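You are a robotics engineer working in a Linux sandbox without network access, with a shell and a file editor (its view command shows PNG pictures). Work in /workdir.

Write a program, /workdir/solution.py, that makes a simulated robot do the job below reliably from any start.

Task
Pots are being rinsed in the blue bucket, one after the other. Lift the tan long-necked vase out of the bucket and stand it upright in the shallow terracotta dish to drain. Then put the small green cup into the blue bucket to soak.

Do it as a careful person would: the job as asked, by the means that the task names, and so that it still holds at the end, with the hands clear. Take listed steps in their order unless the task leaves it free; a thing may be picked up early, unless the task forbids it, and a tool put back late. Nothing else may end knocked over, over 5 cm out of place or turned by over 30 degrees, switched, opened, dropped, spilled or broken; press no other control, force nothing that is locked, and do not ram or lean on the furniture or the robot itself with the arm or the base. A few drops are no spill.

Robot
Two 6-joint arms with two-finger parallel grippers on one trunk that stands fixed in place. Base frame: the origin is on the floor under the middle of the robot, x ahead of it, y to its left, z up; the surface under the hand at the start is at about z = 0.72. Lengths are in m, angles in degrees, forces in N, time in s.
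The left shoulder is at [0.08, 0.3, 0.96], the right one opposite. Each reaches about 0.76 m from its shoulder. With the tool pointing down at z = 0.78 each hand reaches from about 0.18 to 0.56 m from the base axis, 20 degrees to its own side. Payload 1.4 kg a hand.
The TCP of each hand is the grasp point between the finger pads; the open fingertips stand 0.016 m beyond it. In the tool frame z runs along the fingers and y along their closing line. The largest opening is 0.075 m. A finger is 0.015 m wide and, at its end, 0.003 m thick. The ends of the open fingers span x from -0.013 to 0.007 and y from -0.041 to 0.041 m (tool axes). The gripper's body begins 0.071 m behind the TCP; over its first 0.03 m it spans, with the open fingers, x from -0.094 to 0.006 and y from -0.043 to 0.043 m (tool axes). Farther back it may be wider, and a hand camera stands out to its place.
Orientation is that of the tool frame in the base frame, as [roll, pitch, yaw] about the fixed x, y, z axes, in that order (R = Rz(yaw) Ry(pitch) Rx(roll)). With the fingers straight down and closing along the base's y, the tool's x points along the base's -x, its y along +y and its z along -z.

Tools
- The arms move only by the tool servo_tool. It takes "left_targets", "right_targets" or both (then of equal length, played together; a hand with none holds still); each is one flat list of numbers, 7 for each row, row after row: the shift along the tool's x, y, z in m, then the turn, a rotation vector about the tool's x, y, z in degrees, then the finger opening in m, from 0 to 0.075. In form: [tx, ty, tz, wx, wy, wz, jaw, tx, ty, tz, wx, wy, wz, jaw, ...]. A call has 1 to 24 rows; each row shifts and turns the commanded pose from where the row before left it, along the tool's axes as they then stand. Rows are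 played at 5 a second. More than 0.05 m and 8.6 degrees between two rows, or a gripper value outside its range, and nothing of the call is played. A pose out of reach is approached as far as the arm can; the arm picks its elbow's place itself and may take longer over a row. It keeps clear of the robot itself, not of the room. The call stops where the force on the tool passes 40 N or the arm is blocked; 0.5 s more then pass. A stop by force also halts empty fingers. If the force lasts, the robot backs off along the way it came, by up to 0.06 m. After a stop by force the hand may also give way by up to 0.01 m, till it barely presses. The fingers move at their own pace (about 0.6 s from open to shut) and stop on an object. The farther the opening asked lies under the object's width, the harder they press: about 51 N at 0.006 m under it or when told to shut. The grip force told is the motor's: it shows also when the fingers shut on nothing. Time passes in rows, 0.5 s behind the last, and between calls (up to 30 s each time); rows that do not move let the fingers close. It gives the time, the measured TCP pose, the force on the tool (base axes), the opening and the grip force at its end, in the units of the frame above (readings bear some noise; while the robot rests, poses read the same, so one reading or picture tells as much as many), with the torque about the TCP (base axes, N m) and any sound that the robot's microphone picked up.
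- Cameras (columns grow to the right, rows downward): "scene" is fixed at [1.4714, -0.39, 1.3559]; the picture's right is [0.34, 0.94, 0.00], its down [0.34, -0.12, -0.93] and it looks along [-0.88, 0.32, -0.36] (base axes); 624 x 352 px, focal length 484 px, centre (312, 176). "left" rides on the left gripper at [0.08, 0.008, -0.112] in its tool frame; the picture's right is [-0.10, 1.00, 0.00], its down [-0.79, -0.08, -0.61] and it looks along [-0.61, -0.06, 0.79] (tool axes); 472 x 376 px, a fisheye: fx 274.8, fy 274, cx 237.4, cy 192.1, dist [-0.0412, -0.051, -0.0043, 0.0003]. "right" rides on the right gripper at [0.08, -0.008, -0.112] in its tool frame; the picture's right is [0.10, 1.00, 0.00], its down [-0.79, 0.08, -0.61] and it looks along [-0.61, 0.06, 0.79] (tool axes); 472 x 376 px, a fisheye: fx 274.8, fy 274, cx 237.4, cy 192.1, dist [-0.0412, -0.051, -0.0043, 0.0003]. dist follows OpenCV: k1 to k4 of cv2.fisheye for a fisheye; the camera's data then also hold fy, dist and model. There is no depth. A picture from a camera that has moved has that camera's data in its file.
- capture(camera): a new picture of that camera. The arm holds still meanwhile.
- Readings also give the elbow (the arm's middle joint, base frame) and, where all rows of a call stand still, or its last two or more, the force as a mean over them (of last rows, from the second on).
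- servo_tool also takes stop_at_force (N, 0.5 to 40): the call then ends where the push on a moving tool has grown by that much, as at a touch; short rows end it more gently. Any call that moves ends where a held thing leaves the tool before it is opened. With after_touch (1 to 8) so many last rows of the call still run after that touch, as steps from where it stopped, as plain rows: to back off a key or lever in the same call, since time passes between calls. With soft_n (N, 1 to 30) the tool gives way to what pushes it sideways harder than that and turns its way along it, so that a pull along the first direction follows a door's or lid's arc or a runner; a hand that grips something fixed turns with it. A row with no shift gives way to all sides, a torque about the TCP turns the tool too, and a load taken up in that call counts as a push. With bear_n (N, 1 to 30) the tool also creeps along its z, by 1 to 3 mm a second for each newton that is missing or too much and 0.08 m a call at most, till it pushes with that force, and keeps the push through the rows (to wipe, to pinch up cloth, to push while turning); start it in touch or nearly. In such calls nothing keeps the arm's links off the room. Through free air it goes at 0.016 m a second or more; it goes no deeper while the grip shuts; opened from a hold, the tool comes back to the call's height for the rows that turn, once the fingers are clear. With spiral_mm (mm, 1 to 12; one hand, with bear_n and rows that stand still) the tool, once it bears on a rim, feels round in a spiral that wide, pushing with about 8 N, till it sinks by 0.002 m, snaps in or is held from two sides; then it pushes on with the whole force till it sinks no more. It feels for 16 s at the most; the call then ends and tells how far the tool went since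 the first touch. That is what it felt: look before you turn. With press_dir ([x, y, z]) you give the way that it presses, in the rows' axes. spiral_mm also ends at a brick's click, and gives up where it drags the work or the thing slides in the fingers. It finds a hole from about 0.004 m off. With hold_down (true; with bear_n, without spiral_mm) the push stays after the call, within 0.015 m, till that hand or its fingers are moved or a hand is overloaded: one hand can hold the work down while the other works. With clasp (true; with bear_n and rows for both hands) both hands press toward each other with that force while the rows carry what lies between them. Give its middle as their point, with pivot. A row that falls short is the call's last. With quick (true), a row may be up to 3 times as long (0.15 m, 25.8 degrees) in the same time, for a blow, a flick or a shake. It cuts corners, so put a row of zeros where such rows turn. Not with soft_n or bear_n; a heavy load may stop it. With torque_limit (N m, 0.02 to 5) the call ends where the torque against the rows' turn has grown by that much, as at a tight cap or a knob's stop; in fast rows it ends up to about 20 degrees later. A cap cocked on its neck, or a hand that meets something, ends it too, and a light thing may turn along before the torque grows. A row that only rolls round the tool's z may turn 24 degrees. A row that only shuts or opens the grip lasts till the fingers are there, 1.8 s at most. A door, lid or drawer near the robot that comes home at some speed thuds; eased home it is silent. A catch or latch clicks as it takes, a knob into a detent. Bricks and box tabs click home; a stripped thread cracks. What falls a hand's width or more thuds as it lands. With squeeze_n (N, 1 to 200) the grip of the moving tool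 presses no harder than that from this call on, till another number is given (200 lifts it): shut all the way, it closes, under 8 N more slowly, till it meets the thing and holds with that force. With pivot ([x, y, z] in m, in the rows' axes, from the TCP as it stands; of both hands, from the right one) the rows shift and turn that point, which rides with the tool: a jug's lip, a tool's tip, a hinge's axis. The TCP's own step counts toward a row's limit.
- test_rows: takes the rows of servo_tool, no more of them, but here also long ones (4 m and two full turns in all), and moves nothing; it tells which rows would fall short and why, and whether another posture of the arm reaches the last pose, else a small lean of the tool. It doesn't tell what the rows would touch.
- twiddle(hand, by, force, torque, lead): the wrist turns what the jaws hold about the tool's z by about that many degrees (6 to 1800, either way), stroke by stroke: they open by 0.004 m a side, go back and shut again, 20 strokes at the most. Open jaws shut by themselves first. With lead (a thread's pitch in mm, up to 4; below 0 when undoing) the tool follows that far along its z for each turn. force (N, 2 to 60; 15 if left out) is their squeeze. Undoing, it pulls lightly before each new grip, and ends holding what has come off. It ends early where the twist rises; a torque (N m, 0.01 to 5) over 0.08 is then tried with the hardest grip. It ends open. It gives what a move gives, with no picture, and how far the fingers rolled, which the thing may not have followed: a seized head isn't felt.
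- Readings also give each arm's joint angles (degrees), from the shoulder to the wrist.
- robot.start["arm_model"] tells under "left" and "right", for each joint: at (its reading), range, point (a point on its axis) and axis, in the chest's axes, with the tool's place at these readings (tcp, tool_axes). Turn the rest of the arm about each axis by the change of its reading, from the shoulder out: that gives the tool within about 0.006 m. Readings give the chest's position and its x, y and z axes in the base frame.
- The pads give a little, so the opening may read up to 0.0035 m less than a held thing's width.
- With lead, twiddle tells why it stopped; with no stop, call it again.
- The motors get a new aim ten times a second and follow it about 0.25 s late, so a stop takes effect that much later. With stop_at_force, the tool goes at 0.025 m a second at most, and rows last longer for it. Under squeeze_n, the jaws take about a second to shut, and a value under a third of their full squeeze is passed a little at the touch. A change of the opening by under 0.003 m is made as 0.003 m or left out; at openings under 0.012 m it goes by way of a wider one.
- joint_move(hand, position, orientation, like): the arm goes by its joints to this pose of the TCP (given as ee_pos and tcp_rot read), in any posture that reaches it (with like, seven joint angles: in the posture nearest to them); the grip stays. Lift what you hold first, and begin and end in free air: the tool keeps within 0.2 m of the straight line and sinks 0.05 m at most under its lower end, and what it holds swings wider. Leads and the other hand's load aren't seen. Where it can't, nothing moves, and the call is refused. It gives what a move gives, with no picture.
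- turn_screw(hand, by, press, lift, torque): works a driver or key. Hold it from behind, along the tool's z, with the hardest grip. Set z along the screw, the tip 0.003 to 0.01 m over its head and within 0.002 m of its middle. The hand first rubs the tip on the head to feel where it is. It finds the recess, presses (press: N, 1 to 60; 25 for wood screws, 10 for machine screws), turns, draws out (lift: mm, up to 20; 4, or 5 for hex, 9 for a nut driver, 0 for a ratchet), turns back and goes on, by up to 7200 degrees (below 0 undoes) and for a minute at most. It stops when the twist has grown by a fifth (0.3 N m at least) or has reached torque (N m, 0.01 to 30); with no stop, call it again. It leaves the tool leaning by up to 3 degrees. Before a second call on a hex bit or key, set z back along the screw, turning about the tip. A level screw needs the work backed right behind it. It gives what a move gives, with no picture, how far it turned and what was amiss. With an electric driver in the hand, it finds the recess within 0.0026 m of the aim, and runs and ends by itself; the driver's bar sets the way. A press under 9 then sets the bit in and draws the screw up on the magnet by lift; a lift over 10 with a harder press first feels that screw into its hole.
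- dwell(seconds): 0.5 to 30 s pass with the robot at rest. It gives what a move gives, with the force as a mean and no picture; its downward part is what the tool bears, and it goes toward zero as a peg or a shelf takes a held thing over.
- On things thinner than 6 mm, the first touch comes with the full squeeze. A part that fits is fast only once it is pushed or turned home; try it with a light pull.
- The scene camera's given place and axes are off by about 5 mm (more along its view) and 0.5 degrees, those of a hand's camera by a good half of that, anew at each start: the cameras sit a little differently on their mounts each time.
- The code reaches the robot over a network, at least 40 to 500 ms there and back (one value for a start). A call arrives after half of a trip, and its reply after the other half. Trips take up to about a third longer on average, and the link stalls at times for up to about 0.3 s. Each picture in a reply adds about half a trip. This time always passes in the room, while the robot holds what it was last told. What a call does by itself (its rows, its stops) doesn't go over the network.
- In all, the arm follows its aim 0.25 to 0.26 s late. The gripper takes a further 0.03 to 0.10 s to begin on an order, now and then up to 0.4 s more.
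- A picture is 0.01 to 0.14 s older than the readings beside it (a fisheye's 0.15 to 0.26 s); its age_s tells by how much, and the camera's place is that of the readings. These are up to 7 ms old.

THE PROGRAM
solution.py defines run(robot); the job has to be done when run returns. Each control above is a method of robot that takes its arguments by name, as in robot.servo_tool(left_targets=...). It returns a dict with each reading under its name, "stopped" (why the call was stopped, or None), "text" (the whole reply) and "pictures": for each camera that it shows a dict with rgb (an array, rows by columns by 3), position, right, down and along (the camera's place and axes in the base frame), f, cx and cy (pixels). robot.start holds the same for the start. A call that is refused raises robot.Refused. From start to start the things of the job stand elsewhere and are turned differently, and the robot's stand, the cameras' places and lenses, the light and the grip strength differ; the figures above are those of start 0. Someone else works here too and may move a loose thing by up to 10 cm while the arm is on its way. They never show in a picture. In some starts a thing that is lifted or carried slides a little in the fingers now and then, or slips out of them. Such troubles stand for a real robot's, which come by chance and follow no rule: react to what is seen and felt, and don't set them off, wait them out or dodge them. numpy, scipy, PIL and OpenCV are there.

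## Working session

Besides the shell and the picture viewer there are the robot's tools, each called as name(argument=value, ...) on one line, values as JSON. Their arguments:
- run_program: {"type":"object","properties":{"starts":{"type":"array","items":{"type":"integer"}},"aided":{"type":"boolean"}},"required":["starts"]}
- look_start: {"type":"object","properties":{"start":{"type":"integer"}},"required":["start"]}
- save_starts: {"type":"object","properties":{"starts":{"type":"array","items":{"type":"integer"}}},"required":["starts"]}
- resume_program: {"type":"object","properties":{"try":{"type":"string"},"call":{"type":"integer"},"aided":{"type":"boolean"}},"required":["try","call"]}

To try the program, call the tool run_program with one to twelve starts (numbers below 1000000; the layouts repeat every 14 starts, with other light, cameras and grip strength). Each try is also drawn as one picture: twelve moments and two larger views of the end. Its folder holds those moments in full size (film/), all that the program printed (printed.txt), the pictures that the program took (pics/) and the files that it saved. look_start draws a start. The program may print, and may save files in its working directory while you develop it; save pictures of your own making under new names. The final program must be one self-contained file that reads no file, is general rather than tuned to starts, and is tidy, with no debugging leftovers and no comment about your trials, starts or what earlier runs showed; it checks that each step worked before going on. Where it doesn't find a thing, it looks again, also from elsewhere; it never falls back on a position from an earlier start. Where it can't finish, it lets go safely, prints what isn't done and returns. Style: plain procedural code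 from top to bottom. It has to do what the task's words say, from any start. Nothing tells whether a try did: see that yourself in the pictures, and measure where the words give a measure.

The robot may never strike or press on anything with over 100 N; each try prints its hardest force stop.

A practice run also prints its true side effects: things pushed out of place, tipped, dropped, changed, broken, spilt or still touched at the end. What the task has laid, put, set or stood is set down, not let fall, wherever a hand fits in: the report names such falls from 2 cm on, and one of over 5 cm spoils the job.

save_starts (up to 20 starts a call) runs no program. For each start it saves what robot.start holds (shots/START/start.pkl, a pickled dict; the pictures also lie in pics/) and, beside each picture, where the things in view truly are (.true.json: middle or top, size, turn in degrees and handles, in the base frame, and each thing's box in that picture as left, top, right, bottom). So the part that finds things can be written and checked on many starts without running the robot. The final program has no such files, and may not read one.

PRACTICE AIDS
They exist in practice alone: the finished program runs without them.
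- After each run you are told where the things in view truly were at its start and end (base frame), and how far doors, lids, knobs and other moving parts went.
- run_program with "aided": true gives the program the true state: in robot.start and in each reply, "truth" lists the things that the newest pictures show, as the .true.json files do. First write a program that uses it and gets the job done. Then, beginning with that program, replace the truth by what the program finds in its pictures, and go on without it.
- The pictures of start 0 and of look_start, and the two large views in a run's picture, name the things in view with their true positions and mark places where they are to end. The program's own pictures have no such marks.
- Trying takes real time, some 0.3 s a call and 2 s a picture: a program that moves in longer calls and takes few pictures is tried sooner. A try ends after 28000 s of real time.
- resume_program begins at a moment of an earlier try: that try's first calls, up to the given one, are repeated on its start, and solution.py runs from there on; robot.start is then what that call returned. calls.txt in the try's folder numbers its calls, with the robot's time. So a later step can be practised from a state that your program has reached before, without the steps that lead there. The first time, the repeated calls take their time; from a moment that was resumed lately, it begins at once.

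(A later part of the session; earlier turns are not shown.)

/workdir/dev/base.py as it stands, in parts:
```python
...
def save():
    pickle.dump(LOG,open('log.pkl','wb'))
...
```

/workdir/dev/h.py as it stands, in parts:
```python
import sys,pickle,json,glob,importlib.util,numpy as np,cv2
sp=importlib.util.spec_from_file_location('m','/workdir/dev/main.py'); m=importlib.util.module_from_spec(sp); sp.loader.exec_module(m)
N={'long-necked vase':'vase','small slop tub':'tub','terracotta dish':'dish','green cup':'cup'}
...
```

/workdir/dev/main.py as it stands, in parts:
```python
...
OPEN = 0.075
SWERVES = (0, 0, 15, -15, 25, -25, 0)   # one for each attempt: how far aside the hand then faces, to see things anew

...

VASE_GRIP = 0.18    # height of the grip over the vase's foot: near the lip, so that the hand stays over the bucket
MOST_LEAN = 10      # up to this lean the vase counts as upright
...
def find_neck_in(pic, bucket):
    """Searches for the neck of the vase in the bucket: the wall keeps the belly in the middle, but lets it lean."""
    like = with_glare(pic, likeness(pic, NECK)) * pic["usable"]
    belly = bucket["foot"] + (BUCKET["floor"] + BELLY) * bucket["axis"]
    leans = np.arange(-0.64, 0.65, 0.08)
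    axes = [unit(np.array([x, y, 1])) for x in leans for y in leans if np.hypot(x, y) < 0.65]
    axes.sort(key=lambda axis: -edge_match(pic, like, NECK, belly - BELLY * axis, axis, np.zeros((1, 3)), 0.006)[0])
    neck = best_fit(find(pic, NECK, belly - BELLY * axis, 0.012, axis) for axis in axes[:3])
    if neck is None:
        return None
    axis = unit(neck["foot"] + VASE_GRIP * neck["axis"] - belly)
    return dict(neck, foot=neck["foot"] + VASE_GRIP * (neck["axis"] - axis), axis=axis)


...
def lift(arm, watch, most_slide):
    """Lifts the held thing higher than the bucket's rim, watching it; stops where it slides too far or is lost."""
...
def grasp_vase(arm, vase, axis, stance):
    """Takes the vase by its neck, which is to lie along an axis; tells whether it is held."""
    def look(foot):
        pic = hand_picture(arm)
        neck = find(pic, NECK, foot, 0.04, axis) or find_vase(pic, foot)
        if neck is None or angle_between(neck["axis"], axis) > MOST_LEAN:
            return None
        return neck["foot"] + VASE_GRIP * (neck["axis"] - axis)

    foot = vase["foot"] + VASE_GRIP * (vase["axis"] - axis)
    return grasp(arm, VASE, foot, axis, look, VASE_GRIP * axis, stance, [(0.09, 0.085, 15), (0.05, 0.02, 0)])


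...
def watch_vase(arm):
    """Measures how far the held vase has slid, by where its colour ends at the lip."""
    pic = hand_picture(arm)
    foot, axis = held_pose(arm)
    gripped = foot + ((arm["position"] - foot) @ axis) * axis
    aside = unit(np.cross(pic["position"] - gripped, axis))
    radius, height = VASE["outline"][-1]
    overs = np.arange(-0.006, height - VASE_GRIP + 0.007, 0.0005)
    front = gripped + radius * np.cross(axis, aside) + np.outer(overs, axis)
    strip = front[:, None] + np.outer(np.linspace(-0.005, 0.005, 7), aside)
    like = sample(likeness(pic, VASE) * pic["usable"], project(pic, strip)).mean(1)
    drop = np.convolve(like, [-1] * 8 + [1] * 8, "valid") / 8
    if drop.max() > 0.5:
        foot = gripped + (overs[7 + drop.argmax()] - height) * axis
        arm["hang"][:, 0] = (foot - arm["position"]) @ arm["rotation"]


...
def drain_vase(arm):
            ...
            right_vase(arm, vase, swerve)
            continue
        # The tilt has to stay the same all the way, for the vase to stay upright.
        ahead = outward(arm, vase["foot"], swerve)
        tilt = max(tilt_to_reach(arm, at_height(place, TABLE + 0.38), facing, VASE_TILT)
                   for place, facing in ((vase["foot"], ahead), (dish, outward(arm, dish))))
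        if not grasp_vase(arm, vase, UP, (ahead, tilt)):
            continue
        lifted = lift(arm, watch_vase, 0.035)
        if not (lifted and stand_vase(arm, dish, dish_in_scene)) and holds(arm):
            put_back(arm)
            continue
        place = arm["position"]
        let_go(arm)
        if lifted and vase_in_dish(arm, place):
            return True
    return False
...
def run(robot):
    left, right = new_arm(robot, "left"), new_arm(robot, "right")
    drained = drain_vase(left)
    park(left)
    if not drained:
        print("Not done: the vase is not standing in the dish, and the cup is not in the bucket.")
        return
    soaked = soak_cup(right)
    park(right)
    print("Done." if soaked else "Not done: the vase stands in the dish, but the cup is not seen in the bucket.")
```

```bash
cd /workdir; dev/tr 039_start55 130 | sed -n '/drain_vase/,$p' | head -120
```

```text
 => drain_vase True
 66 86.2 park/travel/settle l 0.302 0.371 1.023 lag -2 -1 -3 o0.0750 Fz2
 find BUCKET: [ 0.503 -0.014 0.72 ] err ax [-0. 0.] e0.85 f0.98 d3.5
 => locate (array([ 0.503, -0.014, 0.72 ]), array([-0., 0., 1.]))
 find_cup CUP: [ 0.616 -0.12 0.72 ] err ax [-0. 0.] e0.99 f0.98 d3.4
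 => locate (array([ 0.616, -0.12 , 0.72 ]), array([-0., 0., 1.]))
 69 90.0 grasp_cup/view/travel r 0.396 -0.301 0.997 lag 0 -0 3 o0.0750 Fz-2
 70 92.3 grasp_cup/view/travel/settle r 0.490 -0.165 1.004 lag 2 4 -2 o0.0750 Fz-1
 find_cup CUP: [ 0.602 -0.113 0.729] err ax [ 0.2 -0.4] e1.00 f1.00 d6.3
 => level_by [ 0.603 -0.115 0.729]
 72 97.6 grasp_cup/grasp/travel r 0.586 -0.182 1.005 lag 1 -2 -3 o0.0750 Fz-1
 73 99.3 grasp_cup/grasp/travel/settle r 0.591 -0.192 0.924 lag -2 2 -9 o0.0750 Fz2
 find CUP: NONE
 75 100.9 grasp_cup/grasp r 0.591 -0.190 0.915 lag -1 1 -5 o0.0750 Fz1
 => grasp False
 76 102.6 park/travel r 0.590 -0.189 0.985 lag -1 -1 10 o0.0750 Fz-1
 77 107.9 park/travel/settle r 0.308 -0.371 1.024 lag -1 -1 3 o0.0750 Fz-0
 78 108.9 park/travel/settle r 0.299 -0.373 1.024 lag -1 -1 -0 o0.0750 Fz1
 find BUCKET: [ 0.503 -0.013 0.721] err ax [0. 0.] e0.85 f0.98 d3.5
 => locate (array([ 0.503, -0.013, 0.721]), array([0., 0., 1.]))
 find_cup CUP: [ 0.616 -0.12 0.72 ] err ax [-0. 0.] e0.99 f0.98 d3.4
 => locate (array([ 0.616, -0.12 , 0.72 ]), array([-0., 0., 1.]))
 81 113.7 grasp_cup/view/travel/settle r 0.492 -0.164 1.003 lag 0 3 -3 o0.0750 Fz-2
 find_cup CUP: [ 0.602 -0.114 0.728] err ax [ 0. -0.4] e0.99 f1.00 d6.3
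 => level_by [ 0.603 -0.116 0.728]
 83 118.7 grasp_cup/grasp/travel r 0.586 -0.184 1.004 lag 1 -1 -5 o0.0750 Fz1
 84 120.3 grasp_cup/grasp/travel/settle r 0.590 -0.191 0.920 lag -1 0 -6 o0.0750 Fz1
 find CUP: NONE
 86 122.0 grasp_cup/grasp r 0.589 -0.191 0.913 lag 0 0 -1 o0.0750 Fz-0
 => grasp False
 87 123.7 park/travel r 0.591 -0.189 0.989 lag -2 -1 10 o0.0750 Fz-0
 88 128.9 park/travel/settle r 0.308 -0.371 1.026 lag -2 -0 2 o0.0750 Fz-2
 89 130.0 park/travel/settle r 0.302 -0.372 1.025 lag -4 0 -2 o0.0750 Fz2
 find BUCKET: [ 0.503 -0.014 0.721] err ax [0. 0.] e0.84 f0.98 d3.5
 => locate (array([ 0.503, -0.014, 0.721]), array([0., 0., 1.]))
 find_cup CUP: [ 0.617 -0.12 0.72 ] err ax [0. 0.] e0.97 f0.98 d3.4
 => locate (array([ 0.617, -0.12 , 0.72 ]), array([0., 0., 1.]))
 92 134.6 grasp_cup/view/travel/settle r 0.505 -0.197 1.001 lag -0 3 -3 o0.0750 Fz-3
 find_cup CUP: [ 0.605 -0.117 0.728] err ax [ 0.1 -0. ] e0.90 f1.00 d6.4
 => level_by [ 0.605 -0.117 0.728]
 94 139.3 grasp_cup/grasp/travel r 0.588 -0.184 1.001 lag 0 -2 -2 o0.0750 Fz-1
 95 141.1 grasp_cup/grasp/travel/settle r 0.592 -0.194 0.919 lag -1 2 -2 o0.0750 Fz0
 find CUP: NONE
 97 142.7 grasp_cup/grasp r 0.591 -0.193 0.915 lag -0 1 2 o0.0750 Fz-1
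 => grasp False
 98 144.4 park/travel r 0.590 -0.192 0.990 lag 0 0 12 o0.0750 Fz-1
 99 149.5 park/travel/settle r 0.308 -0.374 1.024 lag -1 -0 4 o0.0750 Fz-3
100 150.5 park/travel/settle r 0.302 -0.373 1.026 lag -4 1 -2 o0.0750 Fz3
 find BUCKET: [ 0.503 -0.013 0.721] err ax [-0. 0.] e0.82 f0.98 d3.5
 => locate (array([ 0.503, -0.013, 0.721]), array([-0., 0., 1.]))
 find_cup CUP: [ 0.616 -0.12 0.72 ] err ax [-0. 0.] e0.99 f0.98 d3.4
 => locate (array([ 0.616, -0.12 , 0.72 ]), array([-0., 0., 1.]))
103 155.2 grasp_cup/view/travel/settle r 0.483 -0.128 1.000 lag -1 1 -1 o0.0750 Fz-3
 find_cup CUP: [ 0.604 -0.115 0.726] err ax [0.6 0.6] e0.99 f1.00 d6.0
 => level_by [ 0.606 -0.112 0.728]
105 160.7 grasp_cup/grasp/travel r 0.591 -0.182 1.001 lag 1 -3 -2 o0.0750 Fz-1
106 162.3 grasp_cup/grasp/travel/settle r 0.594 -0.187 0.924 lag -1 -1 -9 o0.0750 Fz1
 find CUP: NONE
108 163.9 grasp_cup/grasp r 0.593 -0.186 0.906 lag -0 -1 3 o0.0750 Fz1
 => grasp False
109 165.7 park/travel r 0.595 -0.184 0.992 lag -2 -3 11 o0.0750 Fz-1
110 171.0 park/travel/settle r 0.307 -0.370 1.026 lag -1 -2 4 o0.0750 Fz-1
111 172.1 park/travel/settle r 0.300 -0.372 1.024 lag -2 -2 -0 o0.0750 Fz2
 find BUCKET: [ 0.503 -0.013 0.721] err ax [0. 0.] e0.84 f0.98 d3.5
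 => locate (array([ 0.503, -0.013, 0.721]), array([0., 0., 1.]))
 find_cup CUP: [ 0.616 -0.12 0.72 ] err ax [-0. 0.] e1.00 f0.98 d3.4
 => locate (array([ 0.616, -0.12 , 0.72 ]), array([-0., 0., 1.]))
114 177.2 grasp_cup/view/travel/settle r 0.520 -0.212 1.001 lag 1 1 -1 o0.0750 Fz-2
 find_cup CUP: [ 0.608 -0.113 0.727] err ax [ 0.5 -0.5] e0.86 f1.00 d6.4
 => level_by [ 0.611 -0.115 0.727]
116 181.7 grasp_cup/grasp/travel r 0.596 -0.185 1.002 lag 1 -1 -1 o0.0750 Fz-2
117 183.3 grasp_cup/grasp/travel/settle r 0.597 -0.186 0.925 lag -0 -3 -9 o0.0750 Fz2
118 184.4 grasp_cup/grasp/travel/settle r 0.595 -0.189 0.909 lag 1 -2 -0 o0.0750 Fz-0
119 185.5 grasp_cup/grasp/travel/settle r 0.596 -0.188 0.909 lag 0 -2 7 o0.0750 Fz-1
 find CUP: NONE
121 186.8 grasp_cup/grasp r 0.594 -0.189 0.913 lag 3 -2 12 o0.0750 Fz-2
 => grasp False
122 188.5 park/travel r 0.600 -0.190 1.002 lag -4 -1 9 o0.0750 Fz0
123 193.8 park/travel/settle r 0.310 -0.368 1.026 lag -4 -2 1 o0.0750 Fz-0
124 195.0 park/travel/settle r 0.299 -0.373 1.023 lag -3 -1 -2 o0.0750 Fz0
 find BUCKET: [ 0.502 -0.013 0.721] err ax [-0. 0.] e0.83 f0.98 d3.5
 => locate (array([ 0.502, -0.013, 0.721]), array([-0., 0., 1.]))
 find_cup CUP: [ 0.616 -0.12 0.72 ] err ax [-0. 0.] e0.99 f0.98 d3.4
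 => locate (array([ 0.616, -0.12 , 0.72 ]), array([-0., 0., 1.]))
127 200.5 grasp_cup/view/travel/settle r 0.483 -0.108 0.999 lag 1 3 -1 o0.0750 Fz-2
 find_cup CUP: [ 0.606 -0.116 0.728] err ax [-0. 1.1] e0.99 f1.00 d5.9
 => level_by [ 0.606 -0.11 0.727]
129 206.3 grasp_cup/grasp/travel r 0.588 -0.180 1.001 lag 1 -2 -1 o0.0750 Fz-1
130 207.9 grasp_cup/grasp/travel/settle r 0.593 -0.186 0.922 lag -0 1 -6 o0.0750 Fz-1
 find CUP: NONE
132 209.3 grasp_cup/grasp r 0.593 -0.186 0.912 lag -1 1 -0 o0.0750 Fz1
 => grasp False
133 211.0 park/travel r 0.592 -0.181 0.987 lag 0 -3 13 o0.0750 Fz-2
134 216.2 park/travel/settle r 0.307 -0.373 1.029 lag -2 -2 2 o0.0750 Fz-1
135 217.3 park/travel/settle r 0.301 -0.372 1.023 lag -3 -1 -1 o0.0750 Fz2
 find BUCKET: [ 0.503 -0.014 0.721] err ax [-0. 0.] e0.84 f0.99 d3.5
 => locate (array([ 0.503, -0.014, 0.721]), array([-0., 0., 1.]))
 find_cup CUP: [ 0.616 -0.12 0.72 ] err ax [-0. 0.] e0.99 f0.98 d3.4
 => locate (array([ 0.616, -0.12 , 0.72 ]), array([-0., 0., 1.]))
138 221.9 grasp_cup/view/travel/settle r 0.492 -0.163 1.000 lag -1 -0 -1 o0.0750 Fz-3
 find_cup CUP: [ 0.605 -0.111 0.727] err ax [ 0.9 -0.4] e0.99 f1.00 d6.1
 => level_by [ 0.61 -0.113 0.729]
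140 226.9 grasp_cup/grasp/travel r 0.594 -0.184 1.000 lag 1 -1 -1 o0.0750 Fz-1
141 228.6 grasp_cup/grasp/travel/settle r 0.595 -0.185 0.923 lag 1 -2 -6 o0.0750 Fz0
 find CUP: NONE
143 230.0 grasp_cup/grasp r 0.596 -0.186 0.918 lag -0 -1 -5 o0.0750 Fz1
 => grasp False
144 231.7 park/travel r 0.598 -0.185 0.982 lag -2 -2 13 o0.0750 Fz-2
145 236.7 park/travel/settle r 0.308 -0.372 1.028 lag -1 -1 3 o0.0750 Fz-2
146 237.8 park/travel/settle r 0.301 -0.373 1.024 lag -3 1 -1 o0.0750 Fz2
 => soak_cup False
147 238.9 park/travel/settle r 0.298 -0.372 1.020 lag -2 1 -1 o0.0750 Fz2
```

```bash
cd /workdir; ls runs/039_start55/pics | grep right.png | head; python3 - <<'E'
from PIL import Image
import glob
def sheet(fs,out,cols=3):
    ims=[Image.open(f).convert('RGB') for f in fs]
    w,h=ims[0].size
    S=Image.new('RGB',(w*cols,h*((len(ims)+cols-1)//cols)))
    for i,im in enumerate(ims): S.paste(im,((i%cols)*w,(i//cols)*h))
    S.save(out)
d='/workdir/runs/039_start57/pics/'
sheet([d+x+'_left.png' for x in ('019','030','032','037','039','042')],'/workdir/dev/z.png')
fs=sorted(glob.glob('/workdir/runs/039_start55/pics/*right.png'))
sheet(fs[1:7],'/workdir/dev/z2.png')
E
```

```text
000_right.png
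084_right.png
088_right.png
097_right.png
101_right.png
110_right.png
114_right.png
123_right.png
127_right.png
136_right.png
```

View /workdir/dev/z.png

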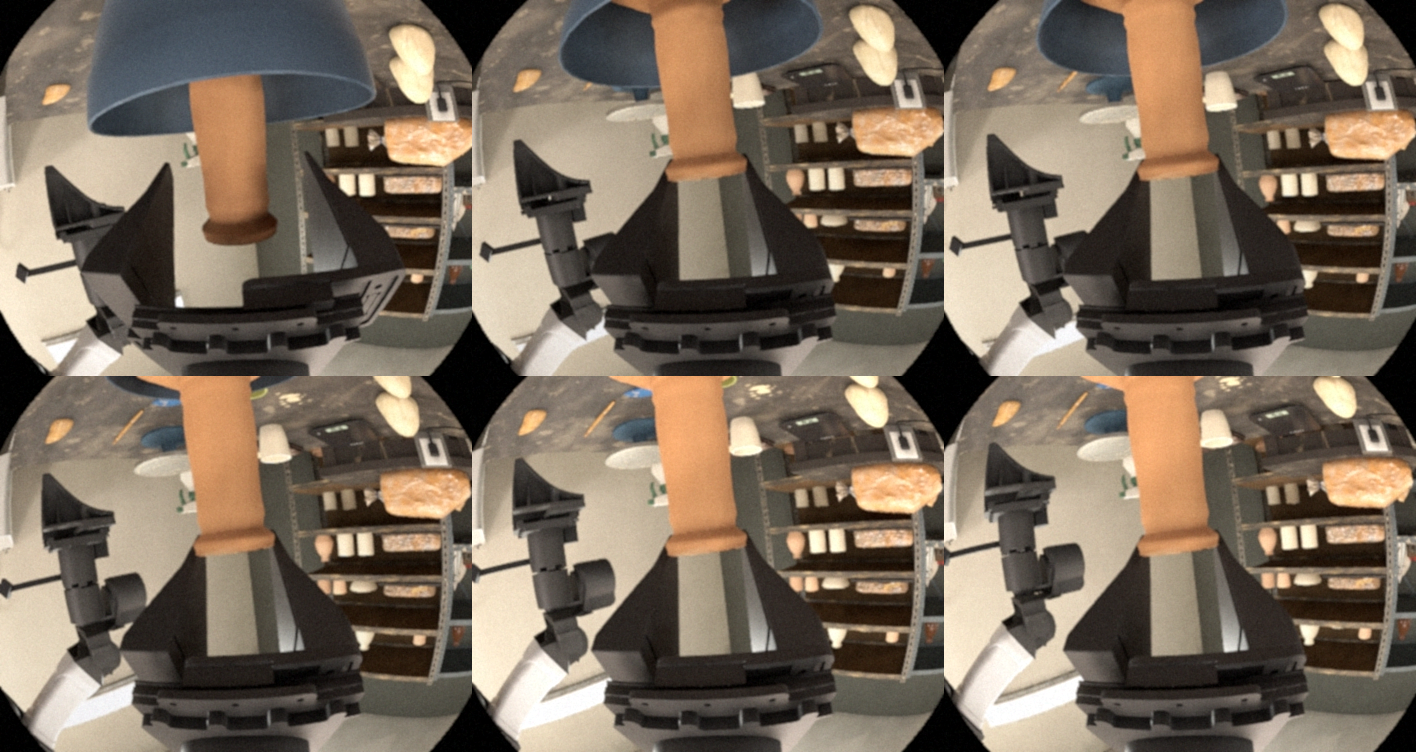

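View /workdir/dev/z2.png

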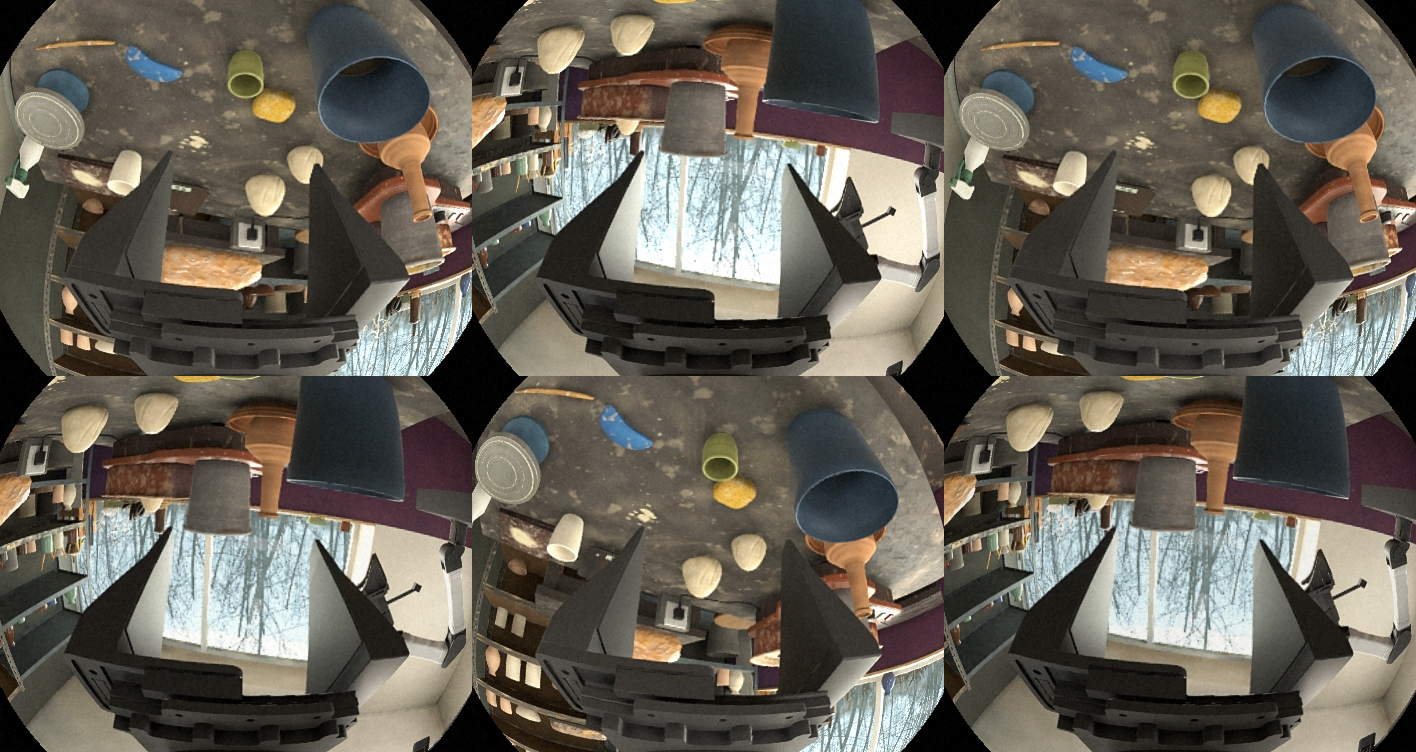

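```bash
cd /workdir; python3 dev/ev.py 'runs/0[0-3]*' 2>/dev/null | grep -E "vase slide|vase moved" | sed -E 's/[0-9]+:cup [^;]*;? ?//g' | cut -c1-260; echo; grep -l "left hand): the held thing left" runs/*/trace.txt
```

```text
007_start1 off 21 32:vase slide -5 t2 z0.919
007_start5 off 18 29:vase slide -6 t2 z0.916
007_start6 off 12 18:vase slide 8 t3 z0.722; 
008_start8 off 14 30:vase slide -6 t1 z0.916
008_start10 off 4 30:vase slide -5 t1 z0.911
008_start11 off 28 31:vase slide -5 t1 z0.919
008_start15 off 24 29:vase slide -6 t1 z0.916
008_start16 off 10 25:vase moved -2 -6 -51 t8; 25:STOP; 26:vase moved 4 10 3 t3; 26:tub moved -3 8 0 t0; 27:vase moved -1 8 -1 t2; 48:vase slide 42 t1 z0.731; 50:vase moved 9 1 -18 t1; 50:STOP; 
008_start19 off 8 28:vase slide -7 t1 z0.915; 
011_start22 off 233 102:vase moved -8 8 -15 t11; 103:vase moved -14 -3 -4 t12; 103:tub moved -16 -1 0 t0; 187:vase moved 4 3 -12 t0; 299:vase moved 0 1 -14 t0
011_start25 off 328 32:vase moved 3 6 -10 t1; 64:tub moved 11 2 0 t0; 89:vase moved -1 -2 -9 t2
011_start28 off 345 39:vase slide -5 t1 z0.921; 68:vase slide 6 t3 z0.935; 88:vase moved -11 12 -3 t4; 88:tub moved -8 6 1 t5; 89:vase moved -52 -19 -18 t21; 89:tub moved -43 -10 -1 t0; 91:vase moved -9 -3 -3 t27
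011_start30 off 11 39:vase moved 4 0 -10 t3; 79:vase moved 8 2 -16 t3; 95:tub moved 12 -4 0 t0; 97:tub moved -7 5 0 t0
018_start28 off 6 39:vase slide -6 t2 z0.922; 
018_start30 off 13 38:vase slide -6 t2 z0.927
018_start37 off 329 27:vase moved -18 15 -49 t0; 27:tub moved -14 11 0 t0; 27:STOP; 48:tub moved -8 6 0 t0; 59:vase moved 54 -83 -123 t99; 59:tub moved 24 -49 -34 t84; 59:STOP; 60:vase moved 33 -27 -14 t106; 60:tub moved -29 -9 6 t86
018_start38 off 7 38:vase slide -5 t2 z0.918; 
037_start40 off 216 38:vase moved -10 7 3 t2
037_start43 off 8 37:vase slide -5 t1 z0.925; 
037_start44 off 9 38:vase slide -6 t1 z0.925; 
037_start48 off 349 26:vase moved -5 20 -36 t8; 26:tub moved -3 13 0 t0; 26:STOP; 27:vase moved -6 20 -4 t27
038_start46 off 28 16:tub moved 10 -13 0 t0; 62:vase moved 9 -2 5 t0; 178:tub moved 7 4 0 t0
038_start47 off 1 23:vase slide 13 t3 z0.722; 41:vase slide -5 t0 z0.910; 

runs/008_start16/trace.txt
runs/018_start37/trace.txt
runs/037_start48/trace.txt
runs/039_start54/trace.txt
runs/039_start57/trace.txt
```

```bash
cd /workdir; for s in 51 52 53 54 55 56 57 58 59 60 61 62; do echo -n "$s: "; grep -E "grip VASE" runs/039_start$s/trace.txt | awk '{printf "%s%s ", substr($4,3), ($5?"?":"")}'; echo; done
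```

```text
51: 1780 1776 1776 1776 1777 1777 1778 1776? 1778? 
52: 1841 1835 1832 1833 1833 1833 1831 1829 1826? 
53: 1817 1814 1811 1811 1811 1811 1817 1806 1811 
54: 1838 1784 1793 1778 1778 1778 1778 1778 1778 1795 1776? 
55: 1834 1827 1821 1821 1825 1821 1828 1811 1811? 
56: 1833 1835 1831 1831 1827 1832 1830 1827 1833 
57: 1817? 1826? 1824? 1816? 1816? 1817? 1849 1850 1847 1847 1848 1847 1846 1859 1849 
58: 1841 1838 1833 1829 1831 1833 1831 1833 1840 1786 
59: 1807 1801 1801 1796 1802 1802 1798 1801 1798 
60: 1829 1823 1826 1826 1826 1825 1838 1831 1831? 
61: 1817 1811 1811 1817 1812 1816 1816 1811 1812? 
62: 1852 1852 1842 1842 1843 1839 1842 1841 1846 1846 
```

```bash
cd /workdir; for r in 008_start16 018_start37 037_start48; do echo == $r; dev/tr $r 150 | grep -E "^ ?[0-9]+ " | sed -n '/shut_jaw\|set_jaw l .*o0.03/,/STOP/p' | head -40; done; echo; dev/tr 038_start47 150 | sed -n '/shut_jaw l/,+14p' | head -18
```

```text
== 008_start16
 15 24.1 grasp_vase/set_jaw l 0.452 0.022 0.891 lag -3 2 -3 o0.0357 Fz0 vase(0.452 0.020 z0.723 t2)
 17 26.4 stand_vase/lift_vase l 0.451 0.023 0.891 lag -2 1 5 o0.0357 Fz-2 vase(0.451 0.022 z0.722 t3)
 18 27.7 stand_vase/lift_vase l 0.449 0.024 0.894 lag 2 -1 10 o0.0357 Fz-4 vase(0.448 0.023 z0.725 t3)
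 19 28.9 stand_vase/lift_vase l 0.449 0.025 0.897 lag 5 -3 15 o0.0355 Fz-4 vase(0.448 0.023 z0.727 t3)
 20 30.3 stand_vase/lift_vase l 0.449 0.024 0.898 lag 7 -5 22 o0.0355 Fz-6 vase(0.448 0.023 z0.728 t3)
 21 31.6 stand_vase/lift_vase l 0.450 0.024 0.902 lag 9 -7 26 o0.0355 Fz-6 vase(0.448 0.023 z0.730 t3)
 22 32.8 stand_vase/lift_vase l 0.449 0.024 0.905 lag 12 -8 31 o0.0355 Fz-6 vase(0.448 0.023 z0.734 t3)
 23 34.4 stand_vase/lift_vase l 0.449 0.024 0.920 lag 14 -10 42 o0.0354 Fz-7 vase(0.447 0.024 z0.747 t4)
 24 36.1 stand_vase/lift_vase l 0.451 0.024 0.943 lag 14 -11 44 o0.0354 Fz-8 vase(0.450 0.023 z0.771 t3) tub(0.450 0.020 z0.720 t0)
 25 37.8 stand_vase/lift_vase l 0.464 0.015 0.998 lag 3 -3 15 o0.0000 Fz-2 vase(0.448 0.017 z0.720 t8) tub(0.450 0.024 z0.720 t0) STOP stopped in row 
 41 65.9 grasp_vase/set_jaw l 0.443 0.034 0.890 lag -0 -2 2 o0.0358 Fz0 vase(0.446 0.031 z0.724 t0)
 43 68.2 stand_vase/lift_vase l 0.441 0.035 0.892 lag 2 -3 9 o0.0358 Fz-2 vase(0.444 0.033 z0.725 t0)
 44 69.4 stand_vase/lift_vase l 0.440 0.035 0.894 lag 5 -4 14 o0.0358 Fz-4 vase(0.442 0.033 z0.726 t1)
 45 70.7 stand_vase/lift_vase l 0.441 0.034 0.899 lag 7 -4 18 o0.0357 Fz-2 vase(0.443 0.032 z0.730 t1)
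 46 72.0 stand_vase/lift_vase l 0.440 0.036 0.901 lag 10 -5 24 o0.0357 Fz-5 vase(0.441 0.033 z0.732 t1)
 47 73.2 stand_vase/lift_vase l 0.440 0.037 0.904 lag 12 -8 28 o0.0355 Fz-5 vase(0.441 0.034 z0.736 t1)
 48 75.4 stand_vase/lift_vase l 0.447 0.032 0.941 lag 9 -5 17 o0.0365 Fz-3 vase(0.446 0.031 z0.731 t1)
 49 77.0 stand_vase/lift_vase l 0.443 0.035 0.952 lag 9 -7 31 o0.0365 Fz-6 vase(0.441 0.033 z0.741 t1) tub(0.446 0.032 z0.720 t0)
 50 78.6 stand_vase/lift_vase l 0.449 0.031 1.000 lag 2 -3 9 o0.0000 Fz-1 vase(0.450 0.034 z0.723 t1) tub(0.446 0.033 z0.720 t0) STOP stopped in row 4
 63 102.8 grasp_vase/set_jaw l 0.446 0.041 0.891 lag 5 -0 2 o0.0358 Fz1 vase(0.448 0.037 z0.723 t1) tub(0.446 0.036 z0.720 t0)
 65 105.1 stand_vase/lift_vase l 0.446 0.042 0.892 lag 5 -1 9 o0.0358 Fz-3 vase(0.448 0.038 z0.723 t1)
 66 106.4 stand_vase/lift_vase l 0.445 0.043 0.895 lag 6 -3 14 o0.0358 Fz-2 vase(0.445 0.040 z0.726 t2)
 67 107.7 stand_vase/lift_vase l 0.445 0.044 0.898 lag 6 -5 18 o0.0358 Fz-4 vase(0.446 0.039 z0.729 t2)
 68 108.9 stand_vase/lift_vase l 0.444 0.045 0.901 lag 8 -8 24 o0.0358 Fz-3 vase(0.444 0.040 z0.732 t2)
 69 110.2 stand_vase/lift_vase l 0.443 0.043 0.903 lag 11 -9 30 o0.0358 Fz-6 vase(0.444 0.040 z0.733 t2)
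 70 111.9 stand_vase/lift_vase l 0.443 0.043 0.918 lag 14 -11 40 o0.0358 Fz-7 vase(0.443 0.041 z0.747 t2)
 71 113.6 stand_vase/lift_vase l 0.445 0.042 0.942 lag 14 -10 42 o0.0358 Fz-6 vase(0.446 0.038 z0.771 t2)
 72 115.2 stand_vase/lift_vase l 0.446 0.041 0.966 lag 13 -9 43 o0.0358 Fz-8 vase(0.448 0.037 z0.796 t1)
 73 116.9 stand_vase/lift_vase l 0.447 0.042 0.990 lag 12 -9 44 o0.0358 Fz-7 vase(0.449 0.037 z0.820 t1)
 74 118.6 stand_vase/lift_vase l 0.448 0.040 1.016 lag 10 -8 43 o0.0358 Fz-7 vase(0.449 0.035 z0.846 t1)
 75 120.3 stand_vase/lift_vase l 0.446 0.041 1.039 lag 9 -8 45 o0.0358 Fz-7 vase(0.448 0.036 z0.868 t1)
 76 122.1 stand_vase/lift_vase l 0.447 0.041 1.064 lag 8 -7 45 o0.0358 Fz-7 vase(0.449 0.036 z0.894 t1)
 77 126.1 stand_vase/settle l 0.396 0.223 1.083 lag 10 -1 30 o0.0357 Fz-2 vase(0.400 0.218 z0.915 t2)
 78 127.6 stand_vase/settle l 0.393 0.225 1.068 lag 13 -1 30 o0.0357 Fz-5 vase(0.395 0.221 z0.899 t1)
 80 129.5 stand_vase/settle l 0.397 0.226 1.069 lag 14 -2 29 o0.0357 Fz-3 vase(0.399 0.222 z0.901 t1)
 82 133.1 stand_vase/settle l 0.394 0.226 0.953 lag 17 -3 27 o0.0357 Fz-1 vase(0.397 0.224 z0.785 t1)
 84 135.0 stand_vase/settle l 0.397 0.225 0.951 lag 17 -3 27 o0.0357 Fz-2 vase(0.400 0.223 z0.783 t1)
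 86 137.7 stand_vase/settle l 0.398 0.227 0.913 lag 17 -4 25 o0.0352 Fz-0 vase(0.400 0.225 z0.744 t0)
 87 139.0 stand_vase/lower_until_borne l 0.397 0.226 0.907 lag 17 -5 25 o0.0352 Fz-2 vase(0.399 0.225 z0.739 t0)
 88 140.2 stand_vase/lower_until_borne l 0.398 0.225 0.903 lag 17 -4 25 o0.0352 Fz-1 vase(0.401 0.225 z0.734 t0)
== 018_start37
 15 20.9 grasp_vase/grasp/shut_jaw l 0.451 -0.026 0.882 lag 3 -2 -0 o0.0359 Fz1 vase(0.443 -0.032 z0.722 t3)
 16 22.3 grasp_vase/grasp/shut_jaw l 0.451 -0.026 0.882 lag 3 -1 -0 o0.0354 Fz1
 17 23.3 lift/climb l 0.451 -0.026 0.882 lag 2 -2 7 o0.0354 Fz-2 vase(0.442 -0.031 z0.721 t3)
 18 24.4 lift/climb l 0.450 -0.025 0.885 lag 4 -3 13 o0.0354 Fz-2 vase(0.440 -0.029 z0.722 t4)
 19 25.4 lift/climb l 0.449 -0.025 0.888 lag 6 -5 18 o0.0354 Fz-4 vase(0.440 -0.029 z0.725 t4)
 20 26.4 lift/climb l 0.449 -0.024 0.891 lag 8 -6 23 o0.0352 Fz-6 vase(0.440 -0.028 z0.728 t4)
 21 27.4 lift/climb l 0.448 -0.024 0.893 lag 10 -9 29 o0.0354 Fz-5 vase(0.439 -0.028 z0.731 t4)
 22 28.5 lift/climb l 0.448 -0.024 0.896 lag 13 -10 34 o0.0352 Fz-7 vase(0.439 -0.028 z0.733 t4)
 23 29.9 lift/climb l 0.448 -0.024 0.911 lag 15 -12 44 o0.0352 Fz-7 vase(0.439 -0.028 z0.748 t4)
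 25 31.6 lift/climb l 0.451 -0.027 0.936 lag 14 -11 45 o0.0350 Fz-7 vase(0.443 -0.031 z0.773 t3)
 27 33.4 lift/climb l 0.462 -0.036 0.995 lag 3 -1 11 o0.0000 Fz-2 vase(0.425 -0.016 z0.724 t0) tub(0.428 -0.019 z0.720 t0) STOP stopped in row 4 (left
 44 57.1 grasp_vase/grasp/shut_jaw l 0.430 -0.008 0.882 lag 2 -1 -1 o0.0364 Fz1
 45 58.5 grasp_vase/grasp/shut_jaw l 0.430 -0.008 0.882 lag 2 -1 -1 o0.0359 Fz2
 46 59.5 lift/climb l 0.430 -0.008 0.883 lag 1 -1 6 o0.0359 Fz-2 vase(0.424 -0.016 z0.724 t1)
 47 60.6 lift/climb l 0.430 -0.008 0.887 lag 1 -1 9 o0.0359 Fz-5 vase(0.424 -0.015 z0.728 t1) tub(0.427 -0.019 z0.720 t0)
 48 61.6 lift/climb l 0.424 -0.004 0.885 lag 7 -4 19 o0.0357 Fz-3 vase(0.417 -0.009 z0.723 t3) tub(0.419 -0.013 z0.720 t0)
 49 62.9 lift/climb l 0.424 -0.004 0.886 lag 12 -8 27 o0.0357 Fz-5
 50 64.1 lift/climb l 0.425 -0.004 0.887 lag 15 -11 35 o0.0357 Fz-5 vase(0.418 -0.009 z0.724 t2)
 51 65.3 lift/climb l 0.431 -0.008 0.893 lag 13 -10 37 o0.0359 Fz-5 vase(0.425 -0.015 z0.734 t0)
 52 66.3 lift/climb l 0.428 -0.007 0.899 lag 15 -11 39 o0.0357 Fz-6 vase(0.423 -0.013 z0.740 t0)
 53 67.8 lift/climb l 0.430 -0.007 0.920 lag 15 -12 43 o0.0357 Fz-7 vase(0.423 -0.013 z0.759 t1)
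 55 69.4 lift/climb l 0.430 -0.009 0.944 lag 14 -11 44 o0.0357 Fz-7 vase(0.424 -0.015 z0.785 t0)
 57 71.0 lift/climb l 0.432 -0.009 0.968 lag 13 -11 45 o0.0357 Fz-6 vase(0.425 -0.016 z0.809 t0)
 59 72.6 lift/climb l 0.441 -0.016 1.027 lag 2 -2 11 o0.0000 Fz-1 vase(0.479 -0.099 z0.686 t99) tub(0.443 -0.062 z0.686 t84) STOP stopped in row 4 (le
== 037_start48
 15 21.2 grasp_vase/grasp/shut_jaw l 0.503 0.011 0.900 lag 3 -1 -1 o0.0363 Fz1 vase(0.500 0.009 z0.723 t2)
 16 22.7 grasp_vase/grasp/shut_jaw l 0.503 0.011 0.900 lag 3 -1 -1 o0.0357 Fz1
 17 23.7 lift/climb l 0.503 0.011 0.900 lag 3 -1 6 o0.0357 Fz-0 vase(0.499 0.009 z0.722 t3)
 18 24.8 lift/climb l 0.502 0.011 0.902 lag 3 -1 12 o0.0357 Fz-3 vase(0.498 0.010 z0.723 t3)
 19 25.8 lift/climb l 0.501 0.012 0.906 lag 5 -2 17 o0.0357 Fz-3 vase(0.496 0.012 z0.726 t4)
 20 26.8 lift/climb l 0.501 0.012 0.907 lag 7 -3 23 o0.0357 Fz-4 vase(0.496 0.012 z0.728 t3)
 21 27.8 lift/climb l 0.498 0.014 0.909 lag 12 -7 30 o0.0359 Fz-4 vase(0.496 0.012 z0.730 t2) tub(0.499 0.013 z0.720 t0)
 22 28.9 lift/climb l 0.498 0.013 0.910 lag 16 -9 37 o0.0357 Fz-4 vase(0.496 0.011 z0.731 t2)
 23 29.9 lift/climb l 0.503 0.011 0.916 lag 15 -9 39 o0.0357 Fz-5 vase(0.501 0.009 z0.739 t1)
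 24 31.3 lift/climb l 0.502 0.012 0.933 lag 16 -10 48 o0.0357 Fz-7 vase(0.500 0.010 z0.754 t2)
 26 32.8 lift/climb l 0.515 0.003 0.999 lag 3 -2 7 o0.0000 Fz-1 vase(0.495 0.030 z0.718 t8) tub(0.496 0.026 z0.720 t0) STOP stopped in row 4 (left han

 17 25.5 grasp_vase/grasp/shut_jaw l 0.437 -0.098 0.913 lag 0 0 -2 o0.0345 Fz0 vase(0.433 -0.082 z0.722 t3)
 18 26.9 grasp_vase/grasp/shut_jaw l 0.437 -0.098 0.913 lag 0 -0 -2 o0.0340 Fz2
 => grasp True
 19 27.9 lift/climb l 0.436 -0.099 0.914 lag 1 1 5 o0.0340 Fz-2 vase(0.432 -0.082 z0.722 t3)
 20 28.9 lift/climb l 0.435 -0.096 0.915 lag 3 -1 12 o0.0340 Fz-4 vase(0.430 -0.079 z0.722 t4)
 21 30.0 lift/climb l 0.435 -0.095 0.918 lag 4 -4 17 o0.0340 Fz-4 vase(0.430 -0.079 z0.725 t4)
 22 31.0 lift/climb l 0.435 -0.096 0.921 lag 5 -5 22 o0.0340 Fz-4 vase(0.430 -0.079 z0.728 t3)
 23 32.1 lift/climb l 0.438 -0.099 0.928 lag 4 -4 24 o0.0347 Fz0 vase(0.431 -0.081 z0.722 t3)
 24 33.5 lift/climb l 0.434 -0.095 0.941 lag 7 -7 35 o0.0345 Fz-7 vase(0.427 -0.078 z0.736 t3)
 grip VASE len 0.1927 
 26 35.1 lift/climb l 0.434 -0.094 0.957 lag 9 -10 44 o0.0345 Fz-5 vase(0.427 -0.077 z0.752 t3)
 grip VASE len 0.1942 
 28 36.9 lift/climb l 0.436 -0.097 0.980 lag 8 -10 48 o0.0345 Fz-3 vase(0.431 -0.082 z0.775 t1)
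 grip VASE len 0.1933 
 30 38.5 lift/climb l 0.438 -0.099 1.002 lag 7 -9 50 o0.0345 Fz-7 vase(0.434 -0.085 z0.798 t1)
```

```bash
cd /workdir; python3 - <<'E'
s=open('dev/main.py').read()
s=s.replace('VASE_GRIP = 0.18    # height','NECK_MIDDLE = 0.18\nVASE_GRIP = 0.15    # height')
s=s.replace('neck["foot"] + VASE_GRIP *','neck["foot"] + NECK_MIDDLE *').replace('vase["foot"] + VASE_GRIP *','vase["foot"] + NECK_MIDDLE *')
s=s.replace('[(0.09, 0.085, 15), (0.05, 0.02, 0)]','[(0.09, 0.115, 15), (0.05, 0.045, 0)]')
s=s.replace('np.arange(-0.006, height','np.arange(-0.016, height')
s=s.replace('lifted = lift(arm, watch_vase, 0.035)','lifted = lift(arm, watch_vase, 0.1)')
s=s.replace('SWERVES = (0, 0, 15, -15, 25, -25, 0)','SWERVES = (0,)')
s=s.replace('    if not drained:\n','    if True:\n')
open('dev/t_low.py','w').write(s)
E
grep -n "VASE_GRIP\|NECK_MIDDLE" dev/t_low.py; cat dev/t_low.py dev/wrap.py > solution.py
```

```text
37:NECK_MIDDLE = 0.18
38:VASE_GRIP = 0.15    # height of the grip over the vase's foot: near the lip, so that the hand stays over the bucket
312:    axis = unit(neck["foot"] + NECK_MIDDLE * neck["axis"] - belly)
313:    return dict(neck, foot=neck["foot"] + NECK_MIDDLE * (neck["axis"] - axis), axis=axis)
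564:        return neck["foot"] + NECK_MIDDLE * (neck["axis"] - axis)
566:    foot = vase["foot"] + NECK_MIDDLE * (vase["axis"] - axis)
567:    return grasp(arm, VASE, foot, axis, look, VASE_GRIP * axis, stance, [(0.09, 0.115, 15), (0.05, 0.045, 0)])
590:    overs = np.arange(-0.016, height - VASE_GRIP + 0.007, 0.0005)
630:    aside = np.cross(neck["foot"] + NECK_MIDDLE * neck["axis"] - dish["foot"], dish["axis"])
```

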